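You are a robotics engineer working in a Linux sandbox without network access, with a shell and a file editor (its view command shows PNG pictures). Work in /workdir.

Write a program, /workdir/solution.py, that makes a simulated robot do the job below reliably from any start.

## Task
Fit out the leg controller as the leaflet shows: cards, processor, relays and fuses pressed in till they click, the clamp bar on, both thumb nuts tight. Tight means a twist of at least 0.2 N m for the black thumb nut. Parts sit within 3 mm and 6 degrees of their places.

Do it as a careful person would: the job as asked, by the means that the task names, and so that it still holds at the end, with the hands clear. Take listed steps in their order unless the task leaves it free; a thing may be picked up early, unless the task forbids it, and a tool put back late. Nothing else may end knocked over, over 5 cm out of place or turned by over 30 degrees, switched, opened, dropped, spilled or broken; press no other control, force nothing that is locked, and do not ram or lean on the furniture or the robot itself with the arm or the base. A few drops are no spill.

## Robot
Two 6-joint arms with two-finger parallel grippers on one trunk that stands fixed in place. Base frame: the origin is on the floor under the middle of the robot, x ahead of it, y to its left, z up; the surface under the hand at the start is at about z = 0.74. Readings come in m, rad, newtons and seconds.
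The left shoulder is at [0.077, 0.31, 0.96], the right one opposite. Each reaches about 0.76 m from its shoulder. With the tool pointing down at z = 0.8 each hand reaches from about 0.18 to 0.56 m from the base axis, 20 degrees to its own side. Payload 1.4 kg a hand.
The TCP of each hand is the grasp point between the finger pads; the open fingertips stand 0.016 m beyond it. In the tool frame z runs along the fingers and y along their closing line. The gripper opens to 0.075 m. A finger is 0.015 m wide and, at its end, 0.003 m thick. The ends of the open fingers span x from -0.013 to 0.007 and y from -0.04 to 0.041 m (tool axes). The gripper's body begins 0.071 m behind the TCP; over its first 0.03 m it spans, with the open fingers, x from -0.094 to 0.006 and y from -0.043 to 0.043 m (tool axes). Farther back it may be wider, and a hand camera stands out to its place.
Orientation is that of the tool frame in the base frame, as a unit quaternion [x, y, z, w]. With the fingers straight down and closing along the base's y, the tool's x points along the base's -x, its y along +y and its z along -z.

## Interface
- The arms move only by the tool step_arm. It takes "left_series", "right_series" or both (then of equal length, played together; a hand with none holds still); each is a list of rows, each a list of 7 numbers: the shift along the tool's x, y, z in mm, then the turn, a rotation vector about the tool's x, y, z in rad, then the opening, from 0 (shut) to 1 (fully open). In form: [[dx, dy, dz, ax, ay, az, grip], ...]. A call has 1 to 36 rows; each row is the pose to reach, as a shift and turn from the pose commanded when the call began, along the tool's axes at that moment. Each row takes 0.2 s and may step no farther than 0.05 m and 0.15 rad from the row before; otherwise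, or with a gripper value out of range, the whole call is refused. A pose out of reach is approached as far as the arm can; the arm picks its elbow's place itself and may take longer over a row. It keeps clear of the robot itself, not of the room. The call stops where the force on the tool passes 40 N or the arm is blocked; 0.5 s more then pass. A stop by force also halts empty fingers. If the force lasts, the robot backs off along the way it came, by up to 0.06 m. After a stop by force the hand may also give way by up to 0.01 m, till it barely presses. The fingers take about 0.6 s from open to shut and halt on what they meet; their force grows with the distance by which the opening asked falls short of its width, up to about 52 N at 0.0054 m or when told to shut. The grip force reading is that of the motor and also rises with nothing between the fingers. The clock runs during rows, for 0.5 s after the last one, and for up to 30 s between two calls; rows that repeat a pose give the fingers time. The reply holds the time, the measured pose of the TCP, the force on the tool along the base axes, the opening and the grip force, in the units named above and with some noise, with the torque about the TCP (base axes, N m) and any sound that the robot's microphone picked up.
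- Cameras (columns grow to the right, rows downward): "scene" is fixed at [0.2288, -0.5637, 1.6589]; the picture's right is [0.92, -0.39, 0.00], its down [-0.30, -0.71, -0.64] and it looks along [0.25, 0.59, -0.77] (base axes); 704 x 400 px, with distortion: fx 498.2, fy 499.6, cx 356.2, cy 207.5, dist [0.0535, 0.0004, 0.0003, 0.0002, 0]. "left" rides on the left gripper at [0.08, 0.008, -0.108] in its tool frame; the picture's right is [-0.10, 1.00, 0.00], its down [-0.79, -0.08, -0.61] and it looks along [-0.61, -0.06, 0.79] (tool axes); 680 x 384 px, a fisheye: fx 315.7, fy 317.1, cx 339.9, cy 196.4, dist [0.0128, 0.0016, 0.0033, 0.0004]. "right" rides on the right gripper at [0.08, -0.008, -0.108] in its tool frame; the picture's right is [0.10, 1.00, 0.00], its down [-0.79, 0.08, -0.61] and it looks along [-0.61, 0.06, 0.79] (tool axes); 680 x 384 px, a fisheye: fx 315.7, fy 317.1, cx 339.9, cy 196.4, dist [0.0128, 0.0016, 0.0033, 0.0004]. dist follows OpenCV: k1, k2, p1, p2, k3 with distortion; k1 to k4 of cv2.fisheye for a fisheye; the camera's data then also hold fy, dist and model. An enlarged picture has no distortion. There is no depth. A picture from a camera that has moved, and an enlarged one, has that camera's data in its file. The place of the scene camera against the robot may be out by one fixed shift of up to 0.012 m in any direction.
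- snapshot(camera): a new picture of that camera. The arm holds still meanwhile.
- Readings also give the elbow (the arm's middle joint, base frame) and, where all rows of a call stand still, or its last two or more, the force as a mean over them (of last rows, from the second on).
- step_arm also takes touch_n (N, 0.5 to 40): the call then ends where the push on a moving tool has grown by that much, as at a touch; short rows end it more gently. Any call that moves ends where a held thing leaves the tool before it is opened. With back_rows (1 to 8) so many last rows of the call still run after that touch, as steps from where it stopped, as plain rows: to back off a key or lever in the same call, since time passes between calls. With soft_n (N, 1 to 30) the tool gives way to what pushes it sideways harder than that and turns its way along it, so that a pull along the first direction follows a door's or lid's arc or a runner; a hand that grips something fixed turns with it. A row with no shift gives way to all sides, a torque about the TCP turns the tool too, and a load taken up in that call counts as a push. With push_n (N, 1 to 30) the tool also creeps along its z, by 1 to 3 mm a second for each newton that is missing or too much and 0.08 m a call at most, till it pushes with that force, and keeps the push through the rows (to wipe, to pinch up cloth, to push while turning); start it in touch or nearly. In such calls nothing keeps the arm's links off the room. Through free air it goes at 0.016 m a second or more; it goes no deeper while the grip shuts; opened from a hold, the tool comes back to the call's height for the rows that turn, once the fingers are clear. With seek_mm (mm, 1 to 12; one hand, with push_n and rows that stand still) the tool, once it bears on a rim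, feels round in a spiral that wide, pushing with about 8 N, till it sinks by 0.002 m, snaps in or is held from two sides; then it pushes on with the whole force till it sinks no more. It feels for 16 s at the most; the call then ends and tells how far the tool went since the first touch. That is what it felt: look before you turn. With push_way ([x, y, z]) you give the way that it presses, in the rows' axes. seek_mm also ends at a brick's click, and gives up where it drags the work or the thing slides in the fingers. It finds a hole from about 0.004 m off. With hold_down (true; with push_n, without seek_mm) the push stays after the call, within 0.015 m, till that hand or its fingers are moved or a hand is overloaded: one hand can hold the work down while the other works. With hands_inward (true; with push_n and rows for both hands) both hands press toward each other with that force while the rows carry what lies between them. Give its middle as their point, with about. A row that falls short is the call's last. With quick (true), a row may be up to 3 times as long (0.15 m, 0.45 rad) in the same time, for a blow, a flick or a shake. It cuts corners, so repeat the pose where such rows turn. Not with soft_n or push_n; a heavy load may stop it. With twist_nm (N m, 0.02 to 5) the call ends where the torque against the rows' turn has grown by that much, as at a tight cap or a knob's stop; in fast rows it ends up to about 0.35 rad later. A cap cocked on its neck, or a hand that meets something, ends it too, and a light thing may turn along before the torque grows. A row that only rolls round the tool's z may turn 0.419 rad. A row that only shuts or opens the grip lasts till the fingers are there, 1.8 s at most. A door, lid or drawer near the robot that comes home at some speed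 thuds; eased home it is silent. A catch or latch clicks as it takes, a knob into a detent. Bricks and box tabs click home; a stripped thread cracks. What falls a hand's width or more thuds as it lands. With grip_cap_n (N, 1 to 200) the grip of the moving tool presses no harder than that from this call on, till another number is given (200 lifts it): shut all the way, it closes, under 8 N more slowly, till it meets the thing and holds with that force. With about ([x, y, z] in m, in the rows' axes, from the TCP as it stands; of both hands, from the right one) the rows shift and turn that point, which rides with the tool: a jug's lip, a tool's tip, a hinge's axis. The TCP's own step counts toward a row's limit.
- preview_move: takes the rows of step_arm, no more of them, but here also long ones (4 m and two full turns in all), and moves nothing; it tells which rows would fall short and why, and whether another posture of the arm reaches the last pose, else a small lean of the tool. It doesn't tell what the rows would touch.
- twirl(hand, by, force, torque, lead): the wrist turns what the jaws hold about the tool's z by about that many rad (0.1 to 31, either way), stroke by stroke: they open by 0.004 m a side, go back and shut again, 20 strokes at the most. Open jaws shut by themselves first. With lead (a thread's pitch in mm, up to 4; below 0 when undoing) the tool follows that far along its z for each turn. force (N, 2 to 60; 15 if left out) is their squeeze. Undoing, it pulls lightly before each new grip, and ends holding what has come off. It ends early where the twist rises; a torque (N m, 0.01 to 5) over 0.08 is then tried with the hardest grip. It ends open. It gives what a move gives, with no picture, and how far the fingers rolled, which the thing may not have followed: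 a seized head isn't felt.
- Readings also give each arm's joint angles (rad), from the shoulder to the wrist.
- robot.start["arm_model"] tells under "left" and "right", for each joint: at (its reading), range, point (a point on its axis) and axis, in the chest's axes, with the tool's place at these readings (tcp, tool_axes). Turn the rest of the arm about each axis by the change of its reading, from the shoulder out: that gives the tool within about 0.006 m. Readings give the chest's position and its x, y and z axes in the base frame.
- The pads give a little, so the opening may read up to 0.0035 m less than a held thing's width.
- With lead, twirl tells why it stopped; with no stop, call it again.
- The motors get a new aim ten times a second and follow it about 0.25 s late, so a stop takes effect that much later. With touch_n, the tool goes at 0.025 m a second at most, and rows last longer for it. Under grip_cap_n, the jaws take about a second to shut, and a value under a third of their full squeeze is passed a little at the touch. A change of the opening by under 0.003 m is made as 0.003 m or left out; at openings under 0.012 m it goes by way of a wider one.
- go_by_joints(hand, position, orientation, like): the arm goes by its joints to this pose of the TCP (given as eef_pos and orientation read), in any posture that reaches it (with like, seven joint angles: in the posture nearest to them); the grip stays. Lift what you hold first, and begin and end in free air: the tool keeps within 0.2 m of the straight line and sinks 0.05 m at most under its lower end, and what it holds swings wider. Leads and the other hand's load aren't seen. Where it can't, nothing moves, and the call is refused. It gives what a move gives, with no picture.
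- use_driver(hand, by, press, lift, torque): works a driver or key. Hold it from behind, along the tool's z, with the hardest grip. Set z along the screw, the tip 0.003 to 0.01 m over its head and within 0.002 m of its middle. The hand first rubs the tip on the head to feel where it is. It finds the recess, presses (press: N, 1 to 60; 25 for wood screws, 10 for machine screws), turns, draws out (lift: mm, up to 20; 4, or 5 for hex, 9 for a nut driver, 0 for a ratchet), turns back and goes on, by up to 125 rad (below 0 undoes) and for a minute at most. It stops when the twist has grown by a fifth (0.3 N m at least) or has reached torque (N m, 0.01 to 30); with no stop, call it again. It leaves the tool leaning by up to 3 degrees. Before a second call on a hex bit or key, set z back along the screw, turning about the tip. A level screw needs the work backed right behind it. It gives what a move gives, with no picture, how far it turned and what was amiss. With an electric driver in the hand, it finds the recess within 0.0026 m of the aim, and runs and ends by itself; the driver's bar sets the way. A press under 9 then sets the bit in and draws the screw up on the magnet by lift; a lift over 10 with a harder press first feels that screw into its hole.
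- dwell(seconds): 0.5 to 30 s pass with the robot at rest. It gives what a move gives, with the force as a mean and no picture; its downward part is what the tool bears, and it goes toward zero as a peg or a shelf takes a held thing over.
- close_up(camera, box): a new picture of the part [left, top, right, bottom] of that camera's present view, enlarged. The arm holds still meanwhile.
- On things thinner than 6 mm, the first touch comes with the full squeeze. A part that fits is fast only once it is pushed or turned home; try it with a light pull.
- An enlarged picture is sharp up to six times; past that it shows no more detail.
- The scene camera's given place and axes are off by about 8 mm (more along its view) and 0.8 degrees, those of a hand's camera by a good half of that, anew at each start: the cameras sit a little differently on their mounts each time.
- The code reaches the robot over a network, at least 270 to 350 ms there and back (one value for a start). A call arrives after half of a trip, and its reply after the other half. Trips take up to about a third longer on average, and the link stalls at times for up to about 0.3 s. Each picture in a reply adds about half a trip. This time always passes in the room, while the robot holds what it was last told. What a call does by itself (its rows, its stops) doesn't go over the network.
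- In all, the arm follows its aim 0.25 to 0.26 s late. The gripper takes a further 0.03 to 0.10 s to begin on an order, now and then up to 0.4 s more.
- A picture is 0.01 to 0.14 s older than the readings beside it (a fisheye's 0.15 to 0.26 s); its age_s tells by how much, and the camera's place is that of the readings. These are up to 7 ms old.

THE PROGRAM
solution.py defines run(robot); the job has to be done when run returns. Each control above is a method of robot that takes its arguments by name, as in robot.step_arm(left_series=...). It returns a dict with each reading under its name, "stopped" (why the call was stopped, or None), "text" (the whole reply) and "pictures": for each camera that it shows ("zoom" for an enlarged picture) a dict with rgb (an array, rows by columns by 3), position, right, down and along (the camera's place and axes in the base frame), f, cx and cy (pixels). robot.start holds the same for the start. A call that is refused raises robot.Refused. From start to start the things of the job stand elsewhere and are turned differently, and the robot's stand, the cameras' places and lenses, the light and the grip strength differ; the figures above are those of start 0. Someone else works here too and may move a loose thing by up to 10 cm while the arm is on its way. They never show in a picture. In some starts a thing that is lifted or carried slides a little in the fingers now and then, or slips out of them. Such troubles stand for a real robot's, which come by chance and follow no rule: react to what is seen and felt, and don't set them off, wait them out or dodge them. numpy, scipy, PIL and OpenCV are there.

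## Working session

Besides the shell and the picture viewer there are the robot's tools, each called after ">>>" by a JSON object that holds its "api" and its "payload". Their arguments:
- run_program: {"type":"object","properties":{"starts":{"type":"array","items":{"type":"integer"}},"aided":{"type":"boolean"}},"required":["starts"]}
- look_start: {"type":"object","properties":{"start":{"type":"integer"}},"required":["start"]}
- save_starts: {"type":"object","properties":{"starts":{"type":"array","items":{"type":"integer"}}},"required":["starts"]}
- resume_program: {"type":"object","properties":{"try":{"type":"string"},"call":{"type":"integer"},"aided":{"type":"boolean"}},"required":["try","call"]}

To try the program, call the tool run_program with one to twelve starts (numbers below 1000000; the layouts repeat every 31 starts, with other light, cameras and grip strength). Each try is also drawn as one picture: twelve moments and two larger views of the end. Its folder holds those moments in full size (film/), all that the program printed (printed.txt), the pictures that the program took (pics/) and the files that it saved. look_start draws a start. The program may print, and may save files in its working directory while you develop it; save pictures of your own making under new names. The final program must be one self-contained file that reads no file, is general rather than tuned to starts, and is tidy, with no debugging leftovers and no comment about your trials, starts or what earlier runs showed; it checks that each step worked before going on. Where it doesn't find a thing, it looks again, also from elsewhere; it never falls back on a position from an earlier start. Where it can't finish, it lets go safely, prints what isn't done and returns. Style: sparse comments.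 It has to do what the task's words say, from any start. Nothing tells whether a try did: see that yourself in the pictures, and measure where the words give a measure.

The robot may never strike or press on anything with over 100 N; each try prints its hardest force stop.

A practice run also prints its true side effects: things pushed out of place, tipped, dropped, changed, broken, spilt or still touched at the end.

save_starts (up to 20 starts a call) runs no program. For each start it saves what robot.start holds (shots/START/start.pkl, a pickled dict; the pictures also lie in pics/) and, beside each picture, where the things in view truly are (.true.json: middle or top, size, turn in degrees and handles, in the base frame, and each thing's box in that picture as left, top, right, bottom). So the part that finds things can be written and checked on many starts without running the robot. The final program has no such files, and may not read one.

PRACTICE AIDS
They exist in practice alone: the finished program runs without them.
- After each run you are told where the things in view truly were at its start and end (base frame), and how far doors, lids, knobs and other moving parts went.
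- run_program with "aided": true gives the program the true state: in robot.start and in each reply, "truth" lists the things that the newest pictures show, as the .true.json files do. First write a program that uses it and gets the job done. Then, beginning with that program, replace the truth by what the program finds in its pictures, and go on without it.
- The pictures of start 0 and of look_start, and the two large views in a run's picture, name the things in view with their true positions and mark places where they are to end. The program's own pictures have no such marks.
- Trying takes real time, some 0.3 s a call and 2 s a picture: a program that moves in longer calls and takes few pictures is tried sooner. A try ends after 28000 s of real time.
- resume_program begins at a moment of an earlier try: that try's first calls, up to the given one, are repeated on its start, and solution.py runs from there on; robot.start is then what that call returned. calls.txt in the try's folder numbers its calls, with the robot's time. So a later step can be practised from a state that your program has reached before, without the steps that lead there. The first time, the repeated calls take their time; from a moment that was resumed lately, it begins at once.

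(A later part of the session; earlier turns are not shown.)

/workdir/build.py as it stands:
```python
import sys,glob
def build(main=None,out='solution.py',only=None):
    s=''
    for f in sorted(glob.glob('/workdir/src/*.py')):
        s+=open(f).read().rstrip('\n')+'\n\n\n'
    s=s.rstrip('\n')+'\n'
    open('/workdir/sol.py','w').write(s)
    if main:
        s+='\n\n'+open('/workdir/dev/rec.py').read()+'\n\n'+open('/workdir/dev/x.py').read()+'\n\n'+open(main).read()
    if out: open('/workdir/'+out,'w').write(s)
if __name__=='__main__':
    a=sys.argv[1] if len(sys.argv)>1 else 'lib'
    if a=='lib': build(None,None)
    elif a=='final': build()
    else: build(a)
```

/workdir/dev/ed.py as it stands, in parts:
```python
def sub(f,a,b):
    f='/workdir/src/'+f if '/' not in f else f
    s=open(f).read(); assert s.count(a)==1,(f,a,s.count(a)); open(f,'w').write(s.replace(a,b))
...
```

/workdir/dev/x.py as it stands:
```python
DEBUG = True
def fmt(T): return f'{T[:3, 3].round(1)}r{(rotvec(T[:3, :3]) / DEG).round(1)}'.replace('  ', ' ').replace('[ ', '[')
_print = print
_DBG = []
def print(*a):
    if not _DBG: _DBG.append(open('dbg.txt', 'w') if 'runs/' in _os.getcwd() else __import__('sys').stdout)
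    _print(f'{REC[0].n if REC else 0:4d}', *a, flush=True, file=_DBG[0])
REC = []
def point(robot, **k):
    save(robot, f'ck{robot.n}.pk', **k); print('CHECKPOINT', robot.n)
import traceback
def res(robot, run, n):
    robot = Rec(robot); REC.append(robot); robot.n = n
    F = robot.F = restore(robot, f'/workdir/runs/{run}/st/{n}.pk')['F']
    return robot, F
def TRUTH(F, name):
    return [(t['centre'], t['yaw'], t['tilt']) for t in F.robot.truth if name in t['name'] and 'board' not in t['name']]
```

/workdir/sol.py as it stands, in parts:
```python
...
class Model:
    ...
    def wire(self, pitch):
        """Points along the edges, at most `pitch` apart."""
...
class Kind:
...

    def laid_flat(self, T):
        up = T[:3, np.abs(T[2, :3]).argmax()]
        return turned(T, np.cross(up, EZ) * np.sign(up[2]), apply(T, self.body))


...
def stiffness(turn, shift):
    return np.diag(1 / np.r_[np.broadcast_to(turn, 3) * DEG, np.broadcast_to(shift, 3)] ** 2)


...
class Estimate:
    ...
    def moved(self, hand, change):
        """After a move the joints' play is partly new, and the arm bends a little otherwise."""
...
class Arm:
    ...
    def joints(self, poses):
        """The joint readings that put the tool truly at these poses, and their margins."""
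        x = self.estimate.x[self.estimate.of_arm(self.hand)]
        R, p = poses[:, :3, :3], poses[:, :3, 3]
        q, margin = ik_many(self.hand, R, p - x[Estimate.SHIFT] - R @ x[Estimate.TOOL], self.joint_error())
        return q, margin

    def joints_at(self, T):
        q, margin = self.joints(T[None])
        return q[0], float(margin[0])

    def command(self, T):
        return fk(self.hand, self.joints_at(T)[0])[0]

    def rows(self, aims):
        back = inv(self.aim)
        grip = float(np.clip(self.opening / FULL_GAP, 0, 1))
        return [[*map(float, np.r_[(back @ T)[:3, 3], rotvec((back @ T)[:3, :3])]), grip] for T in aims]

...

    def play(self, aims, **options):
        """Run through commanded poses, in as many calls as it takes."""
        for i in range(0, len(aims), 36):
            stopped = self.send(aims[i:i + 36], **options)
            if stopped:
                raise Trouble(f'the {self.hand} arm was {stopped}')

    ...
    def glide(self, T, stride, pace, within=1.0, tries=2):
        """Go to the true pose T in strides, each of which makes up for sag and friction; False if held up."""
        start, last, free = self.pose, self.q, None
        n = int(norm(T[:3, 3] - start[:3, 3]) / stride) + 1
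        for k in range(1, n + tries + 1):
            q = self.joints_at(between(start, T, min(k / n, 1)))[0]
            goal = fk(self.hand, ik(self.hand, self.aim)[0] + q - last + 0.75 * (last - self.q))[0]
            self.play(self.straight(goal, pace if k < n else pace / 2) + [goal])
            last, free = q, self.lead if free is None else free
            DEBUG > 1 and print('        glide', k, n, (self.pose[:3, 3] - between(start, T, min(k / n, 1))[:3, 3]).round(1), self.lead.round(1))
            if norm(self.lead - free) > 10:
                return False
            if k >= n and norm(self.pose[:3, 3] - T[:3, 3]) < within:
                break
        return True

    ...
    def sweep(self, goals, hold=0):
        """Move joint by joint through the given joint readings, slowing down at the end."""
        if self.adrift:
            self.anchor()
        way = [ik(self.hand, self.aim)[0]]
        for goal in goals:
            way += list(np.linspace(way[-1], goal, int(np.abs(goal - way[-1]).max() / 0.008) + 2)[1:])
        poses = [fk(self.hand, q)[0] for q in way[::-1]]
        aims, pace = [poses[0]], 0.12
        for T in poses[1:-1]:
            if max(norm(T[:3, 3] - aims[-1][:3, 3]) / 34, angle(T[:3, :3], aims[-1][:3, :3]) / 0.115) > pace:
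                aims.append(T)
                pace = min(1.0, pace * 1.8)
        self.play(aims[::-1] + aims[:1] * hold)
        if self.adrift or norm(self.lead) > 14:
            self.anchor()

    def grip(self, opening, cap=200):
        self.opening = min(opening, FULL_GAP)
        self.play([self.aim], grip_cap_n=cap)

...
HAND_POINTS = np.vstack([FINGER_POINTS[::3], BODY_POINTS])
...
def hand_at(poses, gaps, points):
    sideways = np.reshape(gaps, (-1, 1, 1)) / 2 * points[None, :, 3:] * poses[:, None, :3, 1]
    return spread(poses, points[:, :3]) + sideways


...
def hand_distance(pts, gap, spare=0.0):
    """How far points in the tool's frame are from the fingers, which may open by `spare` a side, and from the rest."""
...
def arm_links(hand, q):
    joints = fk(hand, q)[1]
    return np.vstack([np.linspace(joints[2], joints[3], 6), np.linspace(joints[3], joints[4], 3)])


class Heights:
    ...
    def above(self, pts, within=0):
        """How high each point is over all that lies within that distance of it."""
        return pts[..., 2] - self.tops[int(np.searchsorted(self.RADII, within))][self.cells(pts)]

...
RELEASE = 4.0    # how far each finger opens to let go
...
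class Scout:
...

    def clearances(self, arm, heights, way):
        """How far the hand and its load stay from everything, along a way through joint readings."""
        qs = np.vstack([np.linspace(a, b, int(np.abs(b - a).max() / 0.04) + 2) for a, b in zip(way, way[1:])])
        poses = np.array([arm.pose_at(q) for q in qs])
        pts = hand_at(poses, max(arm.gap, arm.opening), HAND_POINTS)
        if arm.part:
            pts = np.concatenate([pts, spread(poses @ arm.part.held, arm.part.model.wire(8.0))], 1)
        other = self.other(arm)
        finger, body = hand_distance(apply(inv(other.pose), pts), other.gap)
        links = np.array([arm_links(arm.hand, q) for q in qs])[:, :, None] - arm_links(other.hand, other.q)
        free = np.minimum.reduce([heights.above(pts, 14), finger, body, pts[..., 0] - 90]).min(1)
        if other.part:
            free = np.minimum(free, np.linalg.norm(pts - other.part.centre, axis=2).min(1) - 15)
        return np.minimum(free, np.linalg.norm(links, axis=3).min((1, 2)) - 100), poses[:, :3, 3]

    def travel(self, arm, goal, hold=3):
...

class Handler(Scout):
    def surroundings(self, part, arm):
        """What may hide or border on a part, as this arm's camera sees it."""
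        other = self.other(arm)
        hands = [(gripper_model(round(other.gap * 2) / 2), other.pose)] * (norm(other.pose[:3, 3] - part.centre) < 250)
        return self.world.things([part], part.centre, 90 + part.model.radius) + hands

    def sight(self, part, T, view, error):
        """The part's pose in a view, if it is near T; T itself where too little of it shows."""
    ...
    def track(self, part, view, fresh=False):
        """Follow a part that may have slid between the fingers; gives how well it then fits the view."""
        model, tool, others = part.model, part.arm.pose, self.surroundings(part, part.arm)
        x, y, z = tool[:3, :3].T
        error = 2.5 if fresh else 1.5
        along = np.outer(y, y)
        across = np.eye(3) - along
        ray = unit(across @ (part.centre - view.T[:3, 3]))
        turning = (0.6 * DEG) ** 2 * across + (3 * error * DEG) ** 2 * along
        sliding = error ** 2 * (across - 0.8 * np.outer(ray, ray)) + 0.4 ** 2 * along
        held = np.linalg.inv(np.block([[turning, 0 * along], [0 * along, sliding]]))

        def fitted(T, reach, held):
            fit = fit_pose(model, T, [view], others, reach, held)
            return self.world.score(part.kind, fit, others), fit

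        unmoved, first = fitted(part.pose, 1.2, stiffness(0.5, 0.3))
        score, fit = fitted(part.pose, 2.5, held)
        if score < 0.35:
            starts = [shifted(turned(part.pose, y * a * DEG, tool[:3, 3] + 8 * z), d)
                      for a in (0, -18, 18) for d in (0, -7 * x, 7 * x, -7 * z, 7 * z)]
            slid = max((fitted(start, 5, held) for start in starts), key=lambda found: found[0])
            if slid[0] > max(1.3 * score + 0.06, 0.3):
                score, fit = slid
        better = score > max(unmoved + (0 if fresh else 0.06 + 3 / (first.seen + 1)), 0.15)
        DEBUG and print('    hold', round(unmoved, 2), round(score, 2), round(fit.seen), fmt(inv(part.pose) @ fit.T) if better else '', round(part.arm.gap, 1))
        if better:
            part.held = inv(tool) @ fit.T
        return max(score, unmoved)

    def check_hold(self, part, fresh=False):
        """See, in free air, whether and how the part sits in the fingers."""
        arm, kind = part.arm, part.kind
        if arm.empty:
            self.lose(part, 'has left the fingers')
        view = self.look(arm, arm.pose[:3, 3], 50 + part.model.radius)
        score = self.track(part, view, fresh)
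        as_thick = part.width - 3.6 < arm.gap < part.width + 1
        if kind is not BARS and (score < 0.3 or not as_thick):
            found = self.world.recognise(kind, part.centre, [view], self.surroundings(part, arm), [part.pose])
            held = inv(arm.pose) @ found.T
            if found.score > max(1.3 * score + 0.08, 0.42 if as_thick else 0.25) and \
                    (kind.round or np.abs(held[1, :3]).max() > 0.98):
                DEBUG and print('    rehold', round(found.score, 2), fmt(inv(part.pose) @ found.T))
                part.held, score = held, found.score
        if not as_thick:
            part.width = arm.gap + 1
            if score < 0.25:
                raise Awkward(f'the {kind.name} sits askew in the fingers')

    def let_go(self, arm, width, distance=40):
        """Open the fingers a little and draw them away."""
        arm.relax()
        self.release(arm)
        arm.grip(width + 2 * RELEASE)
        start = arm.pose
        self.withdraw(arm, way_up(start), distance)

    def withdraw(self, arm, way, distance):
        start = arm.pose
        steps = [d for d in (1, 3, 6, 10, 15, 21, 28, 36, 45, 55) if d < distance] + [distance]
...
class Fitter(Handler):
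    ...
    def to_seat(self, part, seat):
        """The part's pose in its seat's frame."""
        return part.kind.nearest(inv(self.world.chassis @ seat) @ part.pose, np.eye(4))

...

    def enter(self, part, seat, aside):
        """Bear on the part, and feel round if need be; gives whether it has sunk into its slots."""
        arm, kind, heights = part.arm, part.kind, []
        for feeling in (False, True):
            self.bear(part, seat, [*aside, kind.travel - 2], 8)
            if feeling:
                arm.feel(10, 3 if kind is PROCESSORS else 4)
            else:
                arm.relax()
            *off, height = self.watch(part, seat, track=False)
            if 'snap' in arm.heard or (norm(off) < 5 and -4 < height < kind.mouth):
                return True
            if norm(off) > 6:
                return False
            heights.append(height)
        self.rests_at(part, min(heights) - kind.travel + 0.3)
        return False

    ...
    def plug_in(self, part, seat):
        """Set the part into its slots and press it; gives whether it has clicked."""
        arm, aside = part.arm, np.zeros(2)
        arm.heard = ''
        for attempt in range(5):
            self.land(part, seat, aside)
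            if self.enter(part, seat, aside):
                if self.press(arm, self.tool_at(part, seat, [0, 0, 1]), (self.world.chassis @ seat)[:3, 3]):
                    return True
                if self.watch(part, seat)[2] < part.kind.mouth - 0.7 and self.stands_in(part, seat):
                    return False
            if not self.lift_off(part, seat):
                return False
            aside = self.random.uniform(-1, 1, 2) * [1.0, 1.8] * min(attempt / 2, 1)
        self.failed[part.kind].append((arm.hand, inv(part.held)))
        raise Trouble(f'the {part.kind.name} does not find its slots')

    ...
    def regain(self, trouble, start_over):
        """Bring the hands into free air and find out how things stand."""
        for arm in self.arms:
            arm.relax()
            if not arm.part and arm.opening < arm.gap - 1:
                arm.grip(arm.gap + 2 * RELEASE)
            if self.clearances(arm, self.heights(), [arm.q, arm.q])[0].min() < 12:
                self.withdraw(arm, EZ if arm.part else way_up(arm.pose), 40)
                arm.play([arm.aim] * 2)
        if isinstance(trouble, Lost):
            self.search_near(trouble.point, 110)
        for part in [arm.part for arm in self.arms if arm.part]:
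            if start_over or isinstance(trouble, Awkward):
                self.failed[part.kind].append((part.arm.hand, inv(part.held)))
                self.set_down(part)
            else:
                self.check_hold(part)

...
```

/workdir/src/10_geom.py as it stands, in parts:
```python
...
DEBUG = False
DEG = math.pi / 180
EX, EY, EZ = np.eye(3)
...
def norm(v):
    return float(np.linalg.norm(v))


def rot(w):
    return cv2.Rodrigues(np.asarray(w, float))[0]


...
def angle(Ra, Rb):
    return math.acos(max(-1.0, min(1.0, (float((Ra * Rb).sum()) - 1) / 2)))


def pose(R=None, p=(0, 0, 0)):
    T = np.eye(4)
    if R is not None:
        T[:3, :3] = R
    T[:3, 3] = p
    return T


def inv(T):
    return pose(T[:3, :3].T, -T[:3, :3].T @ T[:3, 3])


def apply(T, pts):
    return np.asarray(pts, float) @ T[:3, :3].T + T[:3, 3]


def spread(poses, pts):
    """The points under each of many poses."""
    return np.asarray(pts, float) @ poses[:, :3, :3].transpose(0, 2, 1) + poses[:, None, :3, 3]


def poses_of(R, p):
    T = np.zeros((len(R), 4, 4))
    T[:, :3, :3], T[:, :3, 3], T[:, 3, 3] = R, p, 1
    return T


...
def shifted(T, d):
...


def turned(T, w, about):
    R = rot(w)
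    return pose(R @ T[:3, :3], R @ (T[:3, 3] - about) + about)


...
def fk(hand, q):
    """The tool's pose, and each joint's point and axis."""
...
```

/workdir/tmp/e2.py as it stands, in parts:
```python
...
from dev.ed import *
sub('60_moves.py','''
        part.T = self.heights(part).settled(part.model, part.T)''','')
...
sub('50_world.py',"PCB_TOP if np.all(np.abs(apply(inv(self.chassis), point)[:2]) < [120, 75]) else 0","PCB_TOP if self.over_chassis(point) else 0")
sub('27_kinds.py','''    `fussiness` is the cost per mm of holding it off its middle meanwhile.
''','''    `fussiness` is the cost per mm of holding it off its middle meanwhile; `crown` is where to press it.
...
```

```bash
cd /workdir && export OMP_NUM_THREADS=1 OPENBLAS_NUM_THREADS=1; grep -vE "anchored" runs/045_start10/dbg.txt | awk '$1>=712 && $1<=735' | cut -c1-200; python3 -m dev.tr 045_start10 718 728 left;  python3 -m dev.tx 045_start10 left 722 723 724; echo; grep -vE "anchored" runs/045_start14/dbg.txt | awk '($1>=509 && $1<=545) || ($1>=957 && $1<=1060)' | cut -c1-170
```

```text
 714     landed [0.3 -2.3 10.6]r[-0.3 0.  0.4] [0. 0.]
 717     offset [-0.2 -0.2 5.9]r[-0. -0.2 -0.1]
 718     press 13 [-2.6 0.2 -4.5]r[-0.1 -0.1 0.3]
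 719       ! None snap
 719     press 16 [0.3 -0.2 1.3]r[-0.3 0.1 0.2]
 723 time yellow fuse 1333 96
 724       ! stopped in row 2 (left hand): the force on the tool passed its limit at 40 N (the readings are from after the stop); the commanded pose is now the measured one None
 724 TROUBLE Trouble the left arm was stopped in row 2 (left hand): the force on the tool passed its limit at 40 N (the readings are from after the stop); the commanded pose is now the measured one 
 726       way [ 2. -2.]
 730       pushed? 0.37 0.37 [-3.5  5.9 -1.6]
 730     inspect clamp bar 0.7 0 [520.8 332.5 760.2]r[0.6  0.1 -85. ] 2 [-0.1  0.   1. ]
 730   plan clamp bar 0.5 ('left', '[-37.6  0.  13.8]r[0. 165.  0.]', 20.0, '[517.4 369.8 773.6]r[113.8 124.1 -14.2]')
 732     sight 0.74 299 0.98 4229 [0.  0.6 0.6] 0.3
718 step_arm 19 [0. 0. 0.] [540.1 -65.1 815.8] [-2.1, 1.7, -1.0] 8.4 {} 
719 step_arm 23 [0. 0. 0.] [539.2 -66.8 809.2] [-6.8, 6.1, -1.3] 8.4 {} 
720 step_arm 2 [1.1 0.3 2.7] [539.7 -67.  809.6] [1.9, -0.7, -0.1] 8.4 {} 
721 step_arm 2 [-0.6 -0.2 -0.1] [539.3 -66.9 809.5] [-2.2, 2.1, -0.3] 8.4 {} 
722 step_arm 1 [0. 0. 0.] [539.6 -66.9 809.7] [0.5, -0.4, 0.02] 16.4 {'grip_cap_n': 200} 
723 step_arm 9 [-21.3  -3.5 -33.8] [542.2 -68.5 855.1] [-6.9, 6.0, -0.3] 16.4 {} 
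724 step_arm 16 [   0.5  347.4 -106.7] [525.3 -48.1 820.5] [1.0, -1.5, -0.4] 55.4 {} stopped in row 2 (left hand): the force on the tool passed i
725 step_arm 2 [0. 0. 0.] [533.6 -55.7 837.2] [4.93, -3.9, 0.21] 74.8 {} 
726 step_arm   [533.5 -55.7 837.1] [3.8, -3.0, 1.4] 74.8 {} 
727 step_arm 16 [  -9.6  335.5 -104.2] [516.5 284.3 914.7] [1.39, -0.12, 0.34] 74.8 {} 
728 pic []
722 step_arm [0.   0.   0.   0.   0.   0.   0.22] q [0.684, 1.218, 0.0, 0.642, 0.777, 1.819, 0.555] tq [0.03, 0.01, 0.03]
    left joints allow a turn about the tool's z of: [2.618, -1.396]
723 step_arm [-21.34  -3.53 -33.84   0.     0.    -0.     0.22] q [0.682, 1.241, 0.0, 0.422, 0.958, 1.819, 0.555] tq [-0.01, -0.04, 0.04]
    left joints allow a turn about the tool's z of: [0.0, -1.396]
724 step_arm [   0.54  347.44 -106.74   -0.29    0.41    0.07    1.  ] q [0.674, 1.255, 0.0, 0.497, 0.995, 1.817, 0.548] tq [0.05, 0.04, -0.03]
    left joints allow a turn about the tool's z of: [0.175, -1.396] | stops so far: 1, the hardest at 40 N | stopped in row 2 (left hand): the force on the tool passed its limit at 40 N (the readings are from after the stop); the commanded pose is now the measured one

 509 time red fuse 919 82
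 512       way [ 20. -12.]
 515     inspect orange fuse 0.81 0.54 [734.7 -348.3 743.7]r[-10.3 87.7  9.9] 1 [-1.2 -3.3 -0.2]
 515   plan orange fuse inf None
 515     shifts [(np.float64(7.7), array([-83.,  34.])), (np.float64(8.2), array([-83., -34.])), (np.float64(8.3), array([-75.,   0.])), (np.float64(8.3), array([-90.,   
 515     drag right [ 744. -346.  749.] [-83.  34.   0.] [736.9 -347.7 763.3]r[-116.7  89.5 -30.7]
 515       way [12. -2.]
 517     sight 0.88 155 0.97 657 [ 1.1  0.5 -0.3] 0.5
 522     sight 0.02 144 0.16 607 [ 0.3 -1.3 -0.4] 0.0
 522     sight 0.03 130 0.12 525 [-2.1  4.4  2.9] 1.5
 522     sight 0.04 70 0.02 479 [15.4 17.1 11.6] 0.3
 522 TROUBLE Lost the orange fuse is not where it was 
 532    cand orange [ 706. -428.  752.] 0.79 3 [0.82]
 536     inspect orange fuse 0.79 0.56 [697.2 -435.6 745.4]r[-119.1 -12.3 -122.3] 1 [-1.  -0.5  0.4]
 536   plan orange fuse inf None
 536     shifts [(np.float64(5.8), array([-90.,   0.])), (np.float64(6.3), array([-83.,  34.])), (np.float64(6.6), array([-69.,  29.])), (np.float64(6.7), array([-75.,   
 536     drag right [ 707. -434.  749.] [-90.   0.   0.] [699.3 -433.2 763.2]r[-105.5 105.5 -36.1]
 536       way [14. -2.]
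 538     sight 0.88 152 0.97 651 [-0.6 -0.1  0.5] 0.6
 543     sight 0.79 137 0.91 567 [ 0.   0.6 -0. ] 0.3
 957     sight 0.59 119 0.83 534 [-0.1 -0.  -0.4] 0.2
 957     nut [-0.1 -0.  1.1]r[0. -0.2 0. ]
 957 time thumb nut 1808 135
 957       way [26. -1.]
 959       way [ 3. -7.]
 961     inspect thumb nut 0.52 0.53 [623.4 235. 748.1]r[55.9 3.8 14. ] 0 [-0.2  1.5  1.6]
 961   plan thumb nut inf None
 961     shifts [(np.float64(4.3), array([-11., -28.])), (np.float64(4.5), array([-21., -21.])), (np.float64(4.6), array([-32., -32.])), (np.float64(4.6), array([-17., -4
 961     drag left [625. 227. 763.] [-11. -28.   0.] [622.4 227.3 779.8]r[0. 150.  0.]
 963     sight 0.81 114 0.67 348 [ 5.9 -2.8 -5.8] 0.4
 967     sight 0.7 103 0.61 319 [ 0.9 -0.6 -0.9] 0.3
 971       gone [-3.  -3.1 -0. ] [ 0.34 -0.17  3.27]
 972       gone [-18.6 -12.9  -0. ] [ 1.34 -0.14  1.05]
 973       gone [-20.3 -15.2  -0. ] [-6.3   2.69  3.  ]
 974       gone [-13. -26.  -0.] [-8.6   3.95  3.81]
 976       way [ 3. -2.]
 980     inspect thumb nut 0.02 0 [623.4 204.1 738.5]r[-62.8 119.9 61.2] 165 [  5.6  10.8 -11.1]
 980 TROUBLE Lost the thumb nut is not where it was 
 984       pushed? 0.28 0.28 [ 6.6  0.  -4.9]
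 986       pushed? 0.44 0.44 [ 0.6 -2.3  0.4]
 990    cand dark [617. 222. 757.] 0.79 3 [0.65]
 994     inspect thumb nut 0.56 0.48 [620.3 235. 750.1]r[67.8 -8.9 2.8] 0 [ 1.   2.  -0.9]
 994   plan thumb nut inf None
 994     shifts [(np.float64(3.3), array([-21., -21.])), (np.float64(3.4), array([-32., -32.])), (np.float64(3.4), array([-11., -28.])), (np.float64(3.6), array([-17., -4
 994     drag left [619. 226. 767.] [-21. -21.   0.] [618.6 226.4 784.2]r[74.2 135.4 -0.6]
 996     sight 0.7 108 0.74 312 [-2.1 -0.1  2.9] 1.3
1000     sight 0.66 119 0.78 314 [ 1.1 -3.4 -2.5] 0.5
1004       gone [-1.4  1.4 -0. ] [-2.91  0.54  4.68]
1005       gone [-11.5  -9.2  -0. ] [ 4.39 -0.62  4.77]
1006       gone [-36.9 -19.3  -0. ] [0.96 0.2  0.06]
1007       gone [-25.4 -21.6  -0. ] [-6.79  1.32  0.77]
1013     inspect thumb nut 0.04 0 [595.6 198.9 747.8]r[20.4 63.4 17.5] 82 [ 9.3 -5.1 -2.5]
1013 TROUBLE Lost the thumb nut is not where it was 
1021       pushed? 0.35 0.37 [-0.4 -0.6  0.3]
1023    cand dark [486. 296. 757.] 0.38 1 [0.07]
1023    cand dark [604. 203. 748.] 0.37 3 [0.62]
1023       way [ 23. -13.]
1027     inspect thumb nut 0.4 0.59 [613.9 199.3 756.1]r[61.1 -167.3  -1.2] 2 [-0.6 -0.   1.7]
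1027   plan thumb nut 16.4 ('left', '[2.7 2.7 -2.7]r[11.8 -28.4 43.9]', 25.4, '[610.2 199.6 758.3]r[6.4 151.9 -1.8]')
1029     sight 0.7 155 0.68 358 [-2.7  1.4  2.6] 0.2
1032     sight 0.76 139 0.7 342 [ 0.8 -0.5 -0.8] 0.2
1036     miss [-0.6  1.  -0.1]
1037     shut 24.2 25.4
1040     hold 0.48 0.48 174  24.2
1040   bring left inf 14.4 ('[-8.8 5.1 19.3]r[31.3 116.8 -18.1]', '[331.4 -28.6 882. ]r[91.6 81.4 -3.9]')
1040       way [ 44.  22. -11.]
1042     hold 0.25 0.24 178  24.2
1044     sight 0.62 88 0.64 297 [-1.2 -4.2  2. ] 1.9
1048     sight 0.79 60 0.56 211 [-0.2  0.6 -0.5] 0.5
1053     miss [ 2.4  0.3 -0.4]
1054     shut 24.8 25.4
1059     hold 0.6 0.61 83 [0.9 -0.4 0.2]r[-0.3 -1.2 -0.1] 24.8
1059   bring right 9.3 9.3 False
1059       way [18.  2. -3.]
```

```bash
cd /workdir && export OMP_NUM_THREADS=1 OPENBLAS_NUM_THREADS=1; cat dev/ed.py; cat > tmp/e1.py <<'E'
from dev.ed import *
# held parts stay square to the pads
sub('65_hands',"turning = (0.6 * DEG) ** 2 * across","turning = (0.15 * DEG) ** 2 * across")
sub('65_hands',"""        unmoved, first = fitted(part.pose, 1.2, stiffness(0.5, 0.3))""","""        unmoved, first = fitted(part.pose, 1.2, stiffness(0.3, 0.3))""")
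sub('65_hands',"""        if better:
            part.held = inv(tool) @ fit.T
        return""","""        if better:
            part.held = part.kind.squared(inv(tool) @ fit.T)
        return""")
sub('65_hands',"""                part.held, score = held, found.score""","""                part.held, score = kind.squared(held), found.score""")
sub('27_kinds',"""    def laid_flat(self, T):""","""    def squared(self, held):
        \"\"\"A pose in the tool's frame, turned till the faces lie within a degree of the flat of the pads.\"\"\"
        face = held[:3, np.abs(held[1, :3]).argmax()]
        skew = np.cross(face, EY) * np.sign(face[1]) * (not self.round)
        return turned(held, skew * max(1 - DEG / (norm(skew) + 1e-9), 0), apply(held, self.model.centre))

    def laid_flat(self, T):""")
# learn how a landing drifts
sub('70_job',"""    def enter(self, part, seat, aside):
        \"\"\"Bear on the part, and feel round if need be; gives whether it has sunk into its slots.\"\"\"
        arm, kind, heights = part.arm, part.kind, []
""","""    def enter(self, part, seat, aside, drifts):
        \"\"\"Bear on the part, and feel round if need be; gives whether it has sunk into its slots.

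        If it stays on the rim, how far it has drifted from where it seemed to land is added to `drifts`.
        \"\"\"
        arm, kind, heights, landed = part.arm, part.kind, [], self.to_seat(part, seat)[:2, 3]
""")
sub('70_job',"""                return False
            heights.append(height)
""","""                return False
            heights.append(height)
            drifts.append(off - landed)
""")
sub('70_job',"""        arm, aside = part.arm, np.zeros(2)
        arm.heard = ''""","""        arm, aside, drifts = part.arm, np.zeros(2), [np.zeros(2)]
        arm.heard = ''""")
sub('70_job',"if self.enter(part, seat, aside):","if self.enter(part, seat, aside, drifts):")
sub('70_job',"""            aside = self.random.uniform(-1, 1, 2) * [1.0, 1.8] * min(attempt / 2, 1)
""","""            aside = self.random.uniform(-1, 1, 2) * [1.0, 1.8] * min(attempt / 3, 1)
            aside -= np.clip(np.mean(drifts, 0), -2, 2)
""")
# near full stretch
sub('40_arm',"""        poses = [fk(self.hand, q)[0] for q in way[::-1]]
        aims, pace = [poses[0]], 0.12
        for T in poses[1:-1]:
            if max(norm(T[:3, 3] - aims[-1][:3, 3]) / 34, angle(T[:3, :3], aims[-1][:3, :3]) / 0.115) > pace:
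                aims.append(T)
                pace = min(1.0, pace * 1.8)
""","""        aims, last, pace = [fk(self.hand, way[-1])[0]], way[-1], 0.12
        for q in way[-2:0:-1]:
            T = fk(self.hand, q)[0]
            elbow = abs(q[2] - last[2]) / np.interp(q[2], [0.6, 1.1], [0.03, 0.15])
            if max(norm(T[:3, 3] - aims[-1][:3, 3]) / 34, angle(T[:3, :3], aims[-1][:3, :3]) / 0.115, elbow) > pace:
                aims.append(T)
                last, pace = q, min(1.0, pace * 1.8)
""")
sub('65_hands',"""        start = arm.pose
        steps = [d for d in (1, 3, 6, 10, 15, 21, 28, 36, 45, 55) if d < distance] + [distance]
        aims = [shifted(start, d * way) for d in steps]
        arm.play([arm.command(T) for T in aims if arm.joints_at(T)[1] > -0.03] or [arm.aim])
""","""        \"\"\"Draw the hand straight away, as far as the arm can without coming to its full stretch.\"\"\"
        steps = np.array([d for d in WITHDRAWAL if d < distance] + [distance])
        q, margin = arm.joints(slid(arm.pose, steps[:, None] * way))
        q = q[(margin > -0.03) & ((q[:, 2] > min(0.55, arm.q[2])) | (steps < 25))]
        arm.play([fk(arm.hand, joints)[0] for joints in q] or [arm.aim])

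    def part_hands(self):
        \"\"\"Draw two hands apart that are close together, by a way that the robot's own guard lets pass.\"\"\"
        if self.apart(self.arms[0], self.arms[0].pose[None])[0] > 25:
            return
        heights, options = self.heights(), []
        for arm, hand, k in itertools.product(self.arms, self.arms, range(12)):
            way = hand.pose[:3, :3] @ rot(EY * k * math.pi / 6) @ EZ
            poses = slid(arm.pose, np.array(WITHDRAWAL)[:, None] * way)
            gaps = np.minimum(self.apart(arm, poses), heights.above(self.cloud(arm, poses)).min(1))
            if arm.joints(poses)[1].min() > -0.03 and gaps[-1] > gaps[0] + 5:
                options.append((min(gaps.min(), 3) + 0.03 * min(gaps[-1], 40), arm, poses))
        for _, arm, poses in sorted(options, key=lambda option: -option[0]):
            aims = [arm.command(T) for T in poses]
            if arm.allows(aims):
                DEBUG and print('    parted', arm.hand, round(_, 1), fmt(inv(arm.pose) @ poses[-1]))
                return arm.play(aims + aims[-1:])
""")
sub('65_hands',"""class Handler(Scout):""","""WITHDRAWAL = (1, 3, 6, 10, 15, 21, 28, 36, 45, 55)


class Handler(Scout):""")
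sub('10_geom',"""def turned(T, w, about):""","""def slid(T, shifts):
    return poses_of(np.tile(T[:3, :3], (len(shifts), 1, 1)), T[:3, 3] + shifts)


def turned(T, w, about):""")
sub('65_hands',"""            slid = max((fitted(start, 5, held) for start in starts), key=lambda found: found[0])
            if slid[0] > max(1.3 * score + 0.06, 0.3):
                score, fit = slid""","""            moved = max((fitted(start, 5, held) for start in starts), key=lambda found: found[0])
            if moved[0] > max(1.3 * score + 0.06, 0.3):
                score, fit = moved""")
sub('40_arm',"""    def play(self, aims, **options):""","""    def allows(self, aims):
        return 'fall short' not in self.robot.preview_move(**{self.hand + '_series': self.rows(aims)})['text']

    def play(self, aims, **options):""")
sub('60_moves',"""    def clearances(self, arm, heights, way):""","""    def cloud(self, arm, poses):
        \"\"\"Points on the hand and on its load, at each tool pose.\"\"\"
        pts = hand_at(poses, max(arm.gap, arm.opening), HAND_POINTS)
        return np.concatenate([pts, spread(poses @ arm.part.held, arm.part.model.wire(8.0))], 1) if arm.part else pts

    def apart(self, arm, poses):
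        \"\"\"How far the hand and its load are from the other hand and its load, at each tool pose.\"\"\"
        other = self.other(arm)
        theirs = spread(np.linalg.inv(poses), self.cloud(other, other.pose[None])[0])
        mine = apply(inv(other.pose), self.cloud(arm, poses))
        return np.min([d.min(1) for d in hand_distance(mine, other.gap) + hand_distance(theirs, arm.gap)], axis=0)

    def clearances(self, arm, heights, way):""")
sub('60_moves',"""        pts = hand_at(poses, max(arm.gap, arm.opening), HAND_POINTS)
        if arm.part:
            pts = np.concatenate([pts, spread(poses @ arm.part.held, arm.part.model.wire(8.0))], 1)
        other = self.other(arm)
        finger, body = hand_distance(apply(inv(other.pose), pts), other.gap)
        links = np.array([arm_links(arm.hand, q) for q in qs])[:, :, None] - arm_links(other.hand, other.q)
        free = np.minimum.reduce([heights.above(pts, 14), finger, body, pts[..., 0] - 90]).min(1)
        if other.part:
            free = np.minimum(free, np.linalg.norm(pts - other.part.centre, axis=2).min(1) - 15)
        return np.minimum(free, np.linalg.norm(links, axis=3).min((1, 2)) - 100), poses[:, :3, 3]
""","""        pts, other = self.cloud(arm, poses), self.other(arm)
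        links = np.array([arm_links(arm.hand, q) for q in qs])[:, :, None] - arm_links(other.hand, other.q)
        free = [np.minimum(heights.above(pts, 14), pts[..., 0] - 90).min(1), self.apart(arm, poses),
                np.linalg.norm(links, axis=3).min((1, 2)) - 100]
        return np.min(free, axis=0), poses[:, :3, 3]
""")
sub('70_job',"""                arm.grip(arm.gap + 2 * RELEASE)
            if self.clearances(arm, self.heights(), [arm.q, arm.q])[0].min() < 12:
""","""                arm.grip(arm.gap + 2 * RELEASE)
        self.part_hands()
        for arm in self.arms:
            if self.heights().above(self.cloud(arm, arm.pose[None]), 14).min() < 12:
""")
E
python3 - < tmp/e1.py; python3 build.py; grep -n "def spread" -A6 src/10_geom.py;  grep -vE "anchored" runs/043_start4/dbg.txt | awk '($1>=486 && $1<=560)' | cut -c1-170
```

```text
def sub(f,a,b):
    f='/workdir/src/'+f if '/' not in f else f
    s=open(f).read(); assert s.count(a)==1,(f,a,s.count(a)); open(f,'w').write(s.replace(a,b))
def between_(f,a,b,new):
    f='/workdir/src/'+f if '/' not in f else f
    s=open(f).read(); assert s.count(a)==1,(f,a,s.count(a)); i=s.index(a); j=len(s) if b is None else s.index(b,i+1)
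    open(f,'w').write(s[:i]+new+s[j:])
54:def spread(poses, pts):
55-    """The points under each of many poses."""
56-    return np.asarray(pts, float) @ poses[:, :3, :3].transpose(0, 2, 1) + poses[:, None, :3, 3]
57-
58-
59-def poses_of(R, p):
60-    T = np.zeros((len(R), 4, 4))
 488     landed [-0.3 0.3 10.2]r[0.1 -0.  0.2] [0. 0.]
 491     offset [0. -0.4 5.9]r[0.1 -0.1 0.2]
 492     press 13 [-1.7 0.1 -3.8]r[-0.1 -0.1 -0.3]
 493     press 16 [-1.2 0. -3.4]r[0.1 -0.2 -0.2]
 494       ! None snap
 494     press 19 [0.6 -0.4 -0.5]r[0.2 -0.1 -0.3]
 498 time relay 765 65
 498       way [14. -2.]
 502     inspect red fuse 0.58 0.59 [391.1 59.6 749.2]r[-36.9 84.1 37.4] 2 [-2.1  0.3  2.5]
 502   plan red fuse 5.6 ('right', '[-14.5  0.  0.4]r[0. 75. 0.]', 28.8, '[391.4 59.8 759.1]r[-66.8 151.8  9.3]')
 505     sight 0.52 144 0.57 560 [ 0.6 -2.3  2.5] 0.5
 509     sight 0.53 139 0.71 540 [ 0.   0.1 -0.3] 0.3
 513     miss [ -5.5  -1.3 -12.2]
 513 TROUBLE Trouble the fingers did not get round the red fuse 
 522     inspect red fuse 0.7 0.59 [391.4 59.2 747.4]r[-96.4 -44.3 -98.7] 2 [ 0.2 -0.3  2.9]
 522   plan red fuse 6.8 ('right', '[14.5 0.  0.4]r[109.6  -0. -142.8]', 28.8, '[391.5 59.2 758.8]r[-69.2 149.6 10.3]')
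 525     sight 0.52 146 0.58 560 [ 1.7 -0.8  1.8] 0.2
 529     sight 0.51 140 0.49 531 [ 0.2  0.1 -0.2] 0.2
 532     miss [-7.1  1.7 -2.9]
 532 TROUBLE Trouble the fingers did not get round the red fuse 
 541     inspect red fuse 0.7 0.6 [391.7 59.6 747.5]r[-96.2 -44.2 -98.7] 0 [0.2 0.4 3.3]
 541   plan red fuse 6.6 ('right', '[15.2 0. 12.6]r[109.6  -0. -142.8]', 28.8, '[399.7 68.9 759.9]r[-69.1 149.6 10.5]')
 544     sight 0.51 159 0.67 589 [ 1.8 -1.3  1.6] 0.2
 547     sight 0.5 153 0.58 551 [ 0.1  0.  -0.2] 0.1
 551     miss [-0.7  0.   0.7]
 552     shut 28.2 28.8
 555     hold 0.41 0.42 184 [0.5 -0.  1.5]r[0.3 -1.9 -0.2] 28.2
 555   bring right inf 5.6 ('[0.  5.5 31. ]r[119.3 119.3 -15.7]', '[452.7 -123.1 896.1]r[-35.7 -81. -54.9]')
 557     hold 0.25 0.25 188  28.2
 559     sight 0.84 79 0.7 328 [ 1.4  2.8 -0.3] 1.7Traceback (most recent call last):
  File "<stdin>", line 3, in <module>
  File "/workdir/dev/ed.py", line 3, in sub
    s=open(f).read(); assert s.count(a)==1,(f,a,s.count(a)); open(f,'w').write(s.replace(a,b))
      ~~~~^^^
FileNotFoundError: [Errno 2] No such file or directory: '/workdir/src/65_hands'
```

```bash
cd /workdir && export OMP_NUM_THREADS=1 OPENBLAS_NUM_THREADS=1; sed -i "s#f='/workdir/src/'+f if '/' not in f else f#f='/workdir/src/'+f+('' if f.endswith('.py') else '.py') if '/' not in f else f#" dev/ed.py; python3 - < tmp/e1.py; python3 build.py; python3 -m dev.hv 043_start4:505 043_start4:509 043_start4:529;  python3 -m dev.tr 043_start4 505 514 right "red blade"; grep -vE "anchored|way" runs/043_start4/dbg.txt | awk '($1>=815 && $1<=880)' | cut -c1-170
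```

```text
505 pic [('red blade fuse', [0.402, 0.062, 0.744], 47.0, 88)]
506 step_arm 3 [-0.2  4.   7.5] [397.7  63.1 792.5] [2.1, 2.2, 1.5] 40.0 {} 
507 step_arm 5 [2.8 4.  8. ] [397.1  64.  787.5] [1.3, -0.6, 3.2] 40.0 {} 
508 step_arm 3 [2.  2.2 2.6] [396.4  64.5 785.7] [0.0, -1.2, 2.3] 40.0 {} 
509 pic [('red blade fuse', [0.402, 0.062, 0.744], 47.0, 88)]
510 step_arm 4 [1.8 0.8 5.8] [395.9  65.  782. ] [-0.3, -2.0, 2.9] 40.0 {} 
511 step_arm 4 [3.2 1.1 7.5] [395.5  66.6 775.5] [0.3, -1.1, 3.9] 40.0 {} 
512 step_arm 4 [3.9 0.6 7. ] [395.4  66.7 775. ] [-0.2, -1.9, 6.6] 40.0 {} 
513 step_arm 10 [ 5.3  0.9 10.8] [395.2  66.8 774.3] [-1.8, -1.3, 11.1] 40.0 {} 
514 step_arm   [395.2  66.9 774.3] [-1.0, -1.8, 10.3] 40.0 {} 
 818 time orange fuse 1285 93
 823     inspect green fuse 0.74 0.49 [580. -388.4 745.5]r[8.8 87.7 -10.4] 1 [-0.4 -0.9 -3.5]
 823   plan green fuse 5.6 ('right', '[-14.5  0.  0.4]r[0. 75. 0.]', 28.8, '[579.9 -388.2 758.9]r[17.3 162.2 -3.8]')
 825     sight 0.87 151 0.93 574 [-0.4  0.3  1.6] 0.2
 829     sight 0.87 138 0.93 524 [0.5 0.5 0.2] 0.3
 832     miss [ -3.7   0.3 -10.2]
 832 TROUBLE Trouble the fingers did not get round the green fuse 
 840     inspect green fuse 0.7 0.58 [579. -388.9 745.9]r[118.6 -12.1 122.2] 0 [-1.  -0.6  1.4]
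 840   plan green fuse 6.8 ('right', '[14.5 0.  0.4]r[109.6  -0. -142.8]', 28.8, '[579. -388.8 758.8]r[17.3 162.4 -3.5]')
 842     sight 0.88 149 0.93 566 [0.7 0.4 1.8] 0.1
 845     sight 0.88 139 0.93 533 [ 0.1 -0.6 -0.2] 0.1
 848     miss [ -4.    2.3 -10.5]
 848 TROUBLE Trouble the fingers did not get round the green fuse 
 856     inspect green fuse 0.73 0.56 [579.7 -388.5 745.9]r[118.1 -12.1 122.8] 1 [0.8 0.5 1.6]
 856   plan green fuse 7.0 ('right', '[13.9 0. 12.9]r[90.  -0. -155.9]', 28.8, '[591.8 -391.  758.8]r[15.6 147.  -5.3]')
 858     sight 0.87 154 0.92 515 [ 0.7 -0.3  2. ] 0.5
 861     sight 0.87 151 0.92 492 [-0.4  0.2 -0.9] 0.3
 863     miss [-19.4   0.7 -19.3]
 863 TROUBLE Trouble the fingers did not get round the green fuse 
 869     inspect green fuse 0.7 0.4 [579.3 -387.2 743.6]r[119.1 -12.7 123.7] 1 [-0.4  1.4 -0.7]
 869   plan green fuse 8.3 ('right', '[14.5 0.  0.4]r[109.6  -0. -142.8]', 28.8, '[579.2 -387.3 758.8]r[16.4 162.1 -1.6]')
 869     shifts [(np.float64(1.5), array([ 0., 15.])), (np.float64(1.5), array([-6., 14.])), (np.float64(1.5), array([-11.,  11.])), (np.float64(1.5), array([-14.,   6.])
 869     drag right [ 589. -389.  749.] [ 0. 15.  0.] [590.4 -385.4 765.9]r[-82.4 145.2 -10.5]
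 871     sight 0.73 141 0.93 647 [-0.2  0.1  1.4] 0.5
 875     sight 0.72 146 0.93 595 [ 0.1 -0.2  0.2] 0.3
 878       gone [-1.   0.5 -0. ] [-6.16  0.26  6.8 ]
 879       gone [-1.1  2.4 -0. ] [-1.18 -1.94  6.09]
 880       gone [-1.1  3.9  0. ] [-3.09 -3.45  5.96]
```

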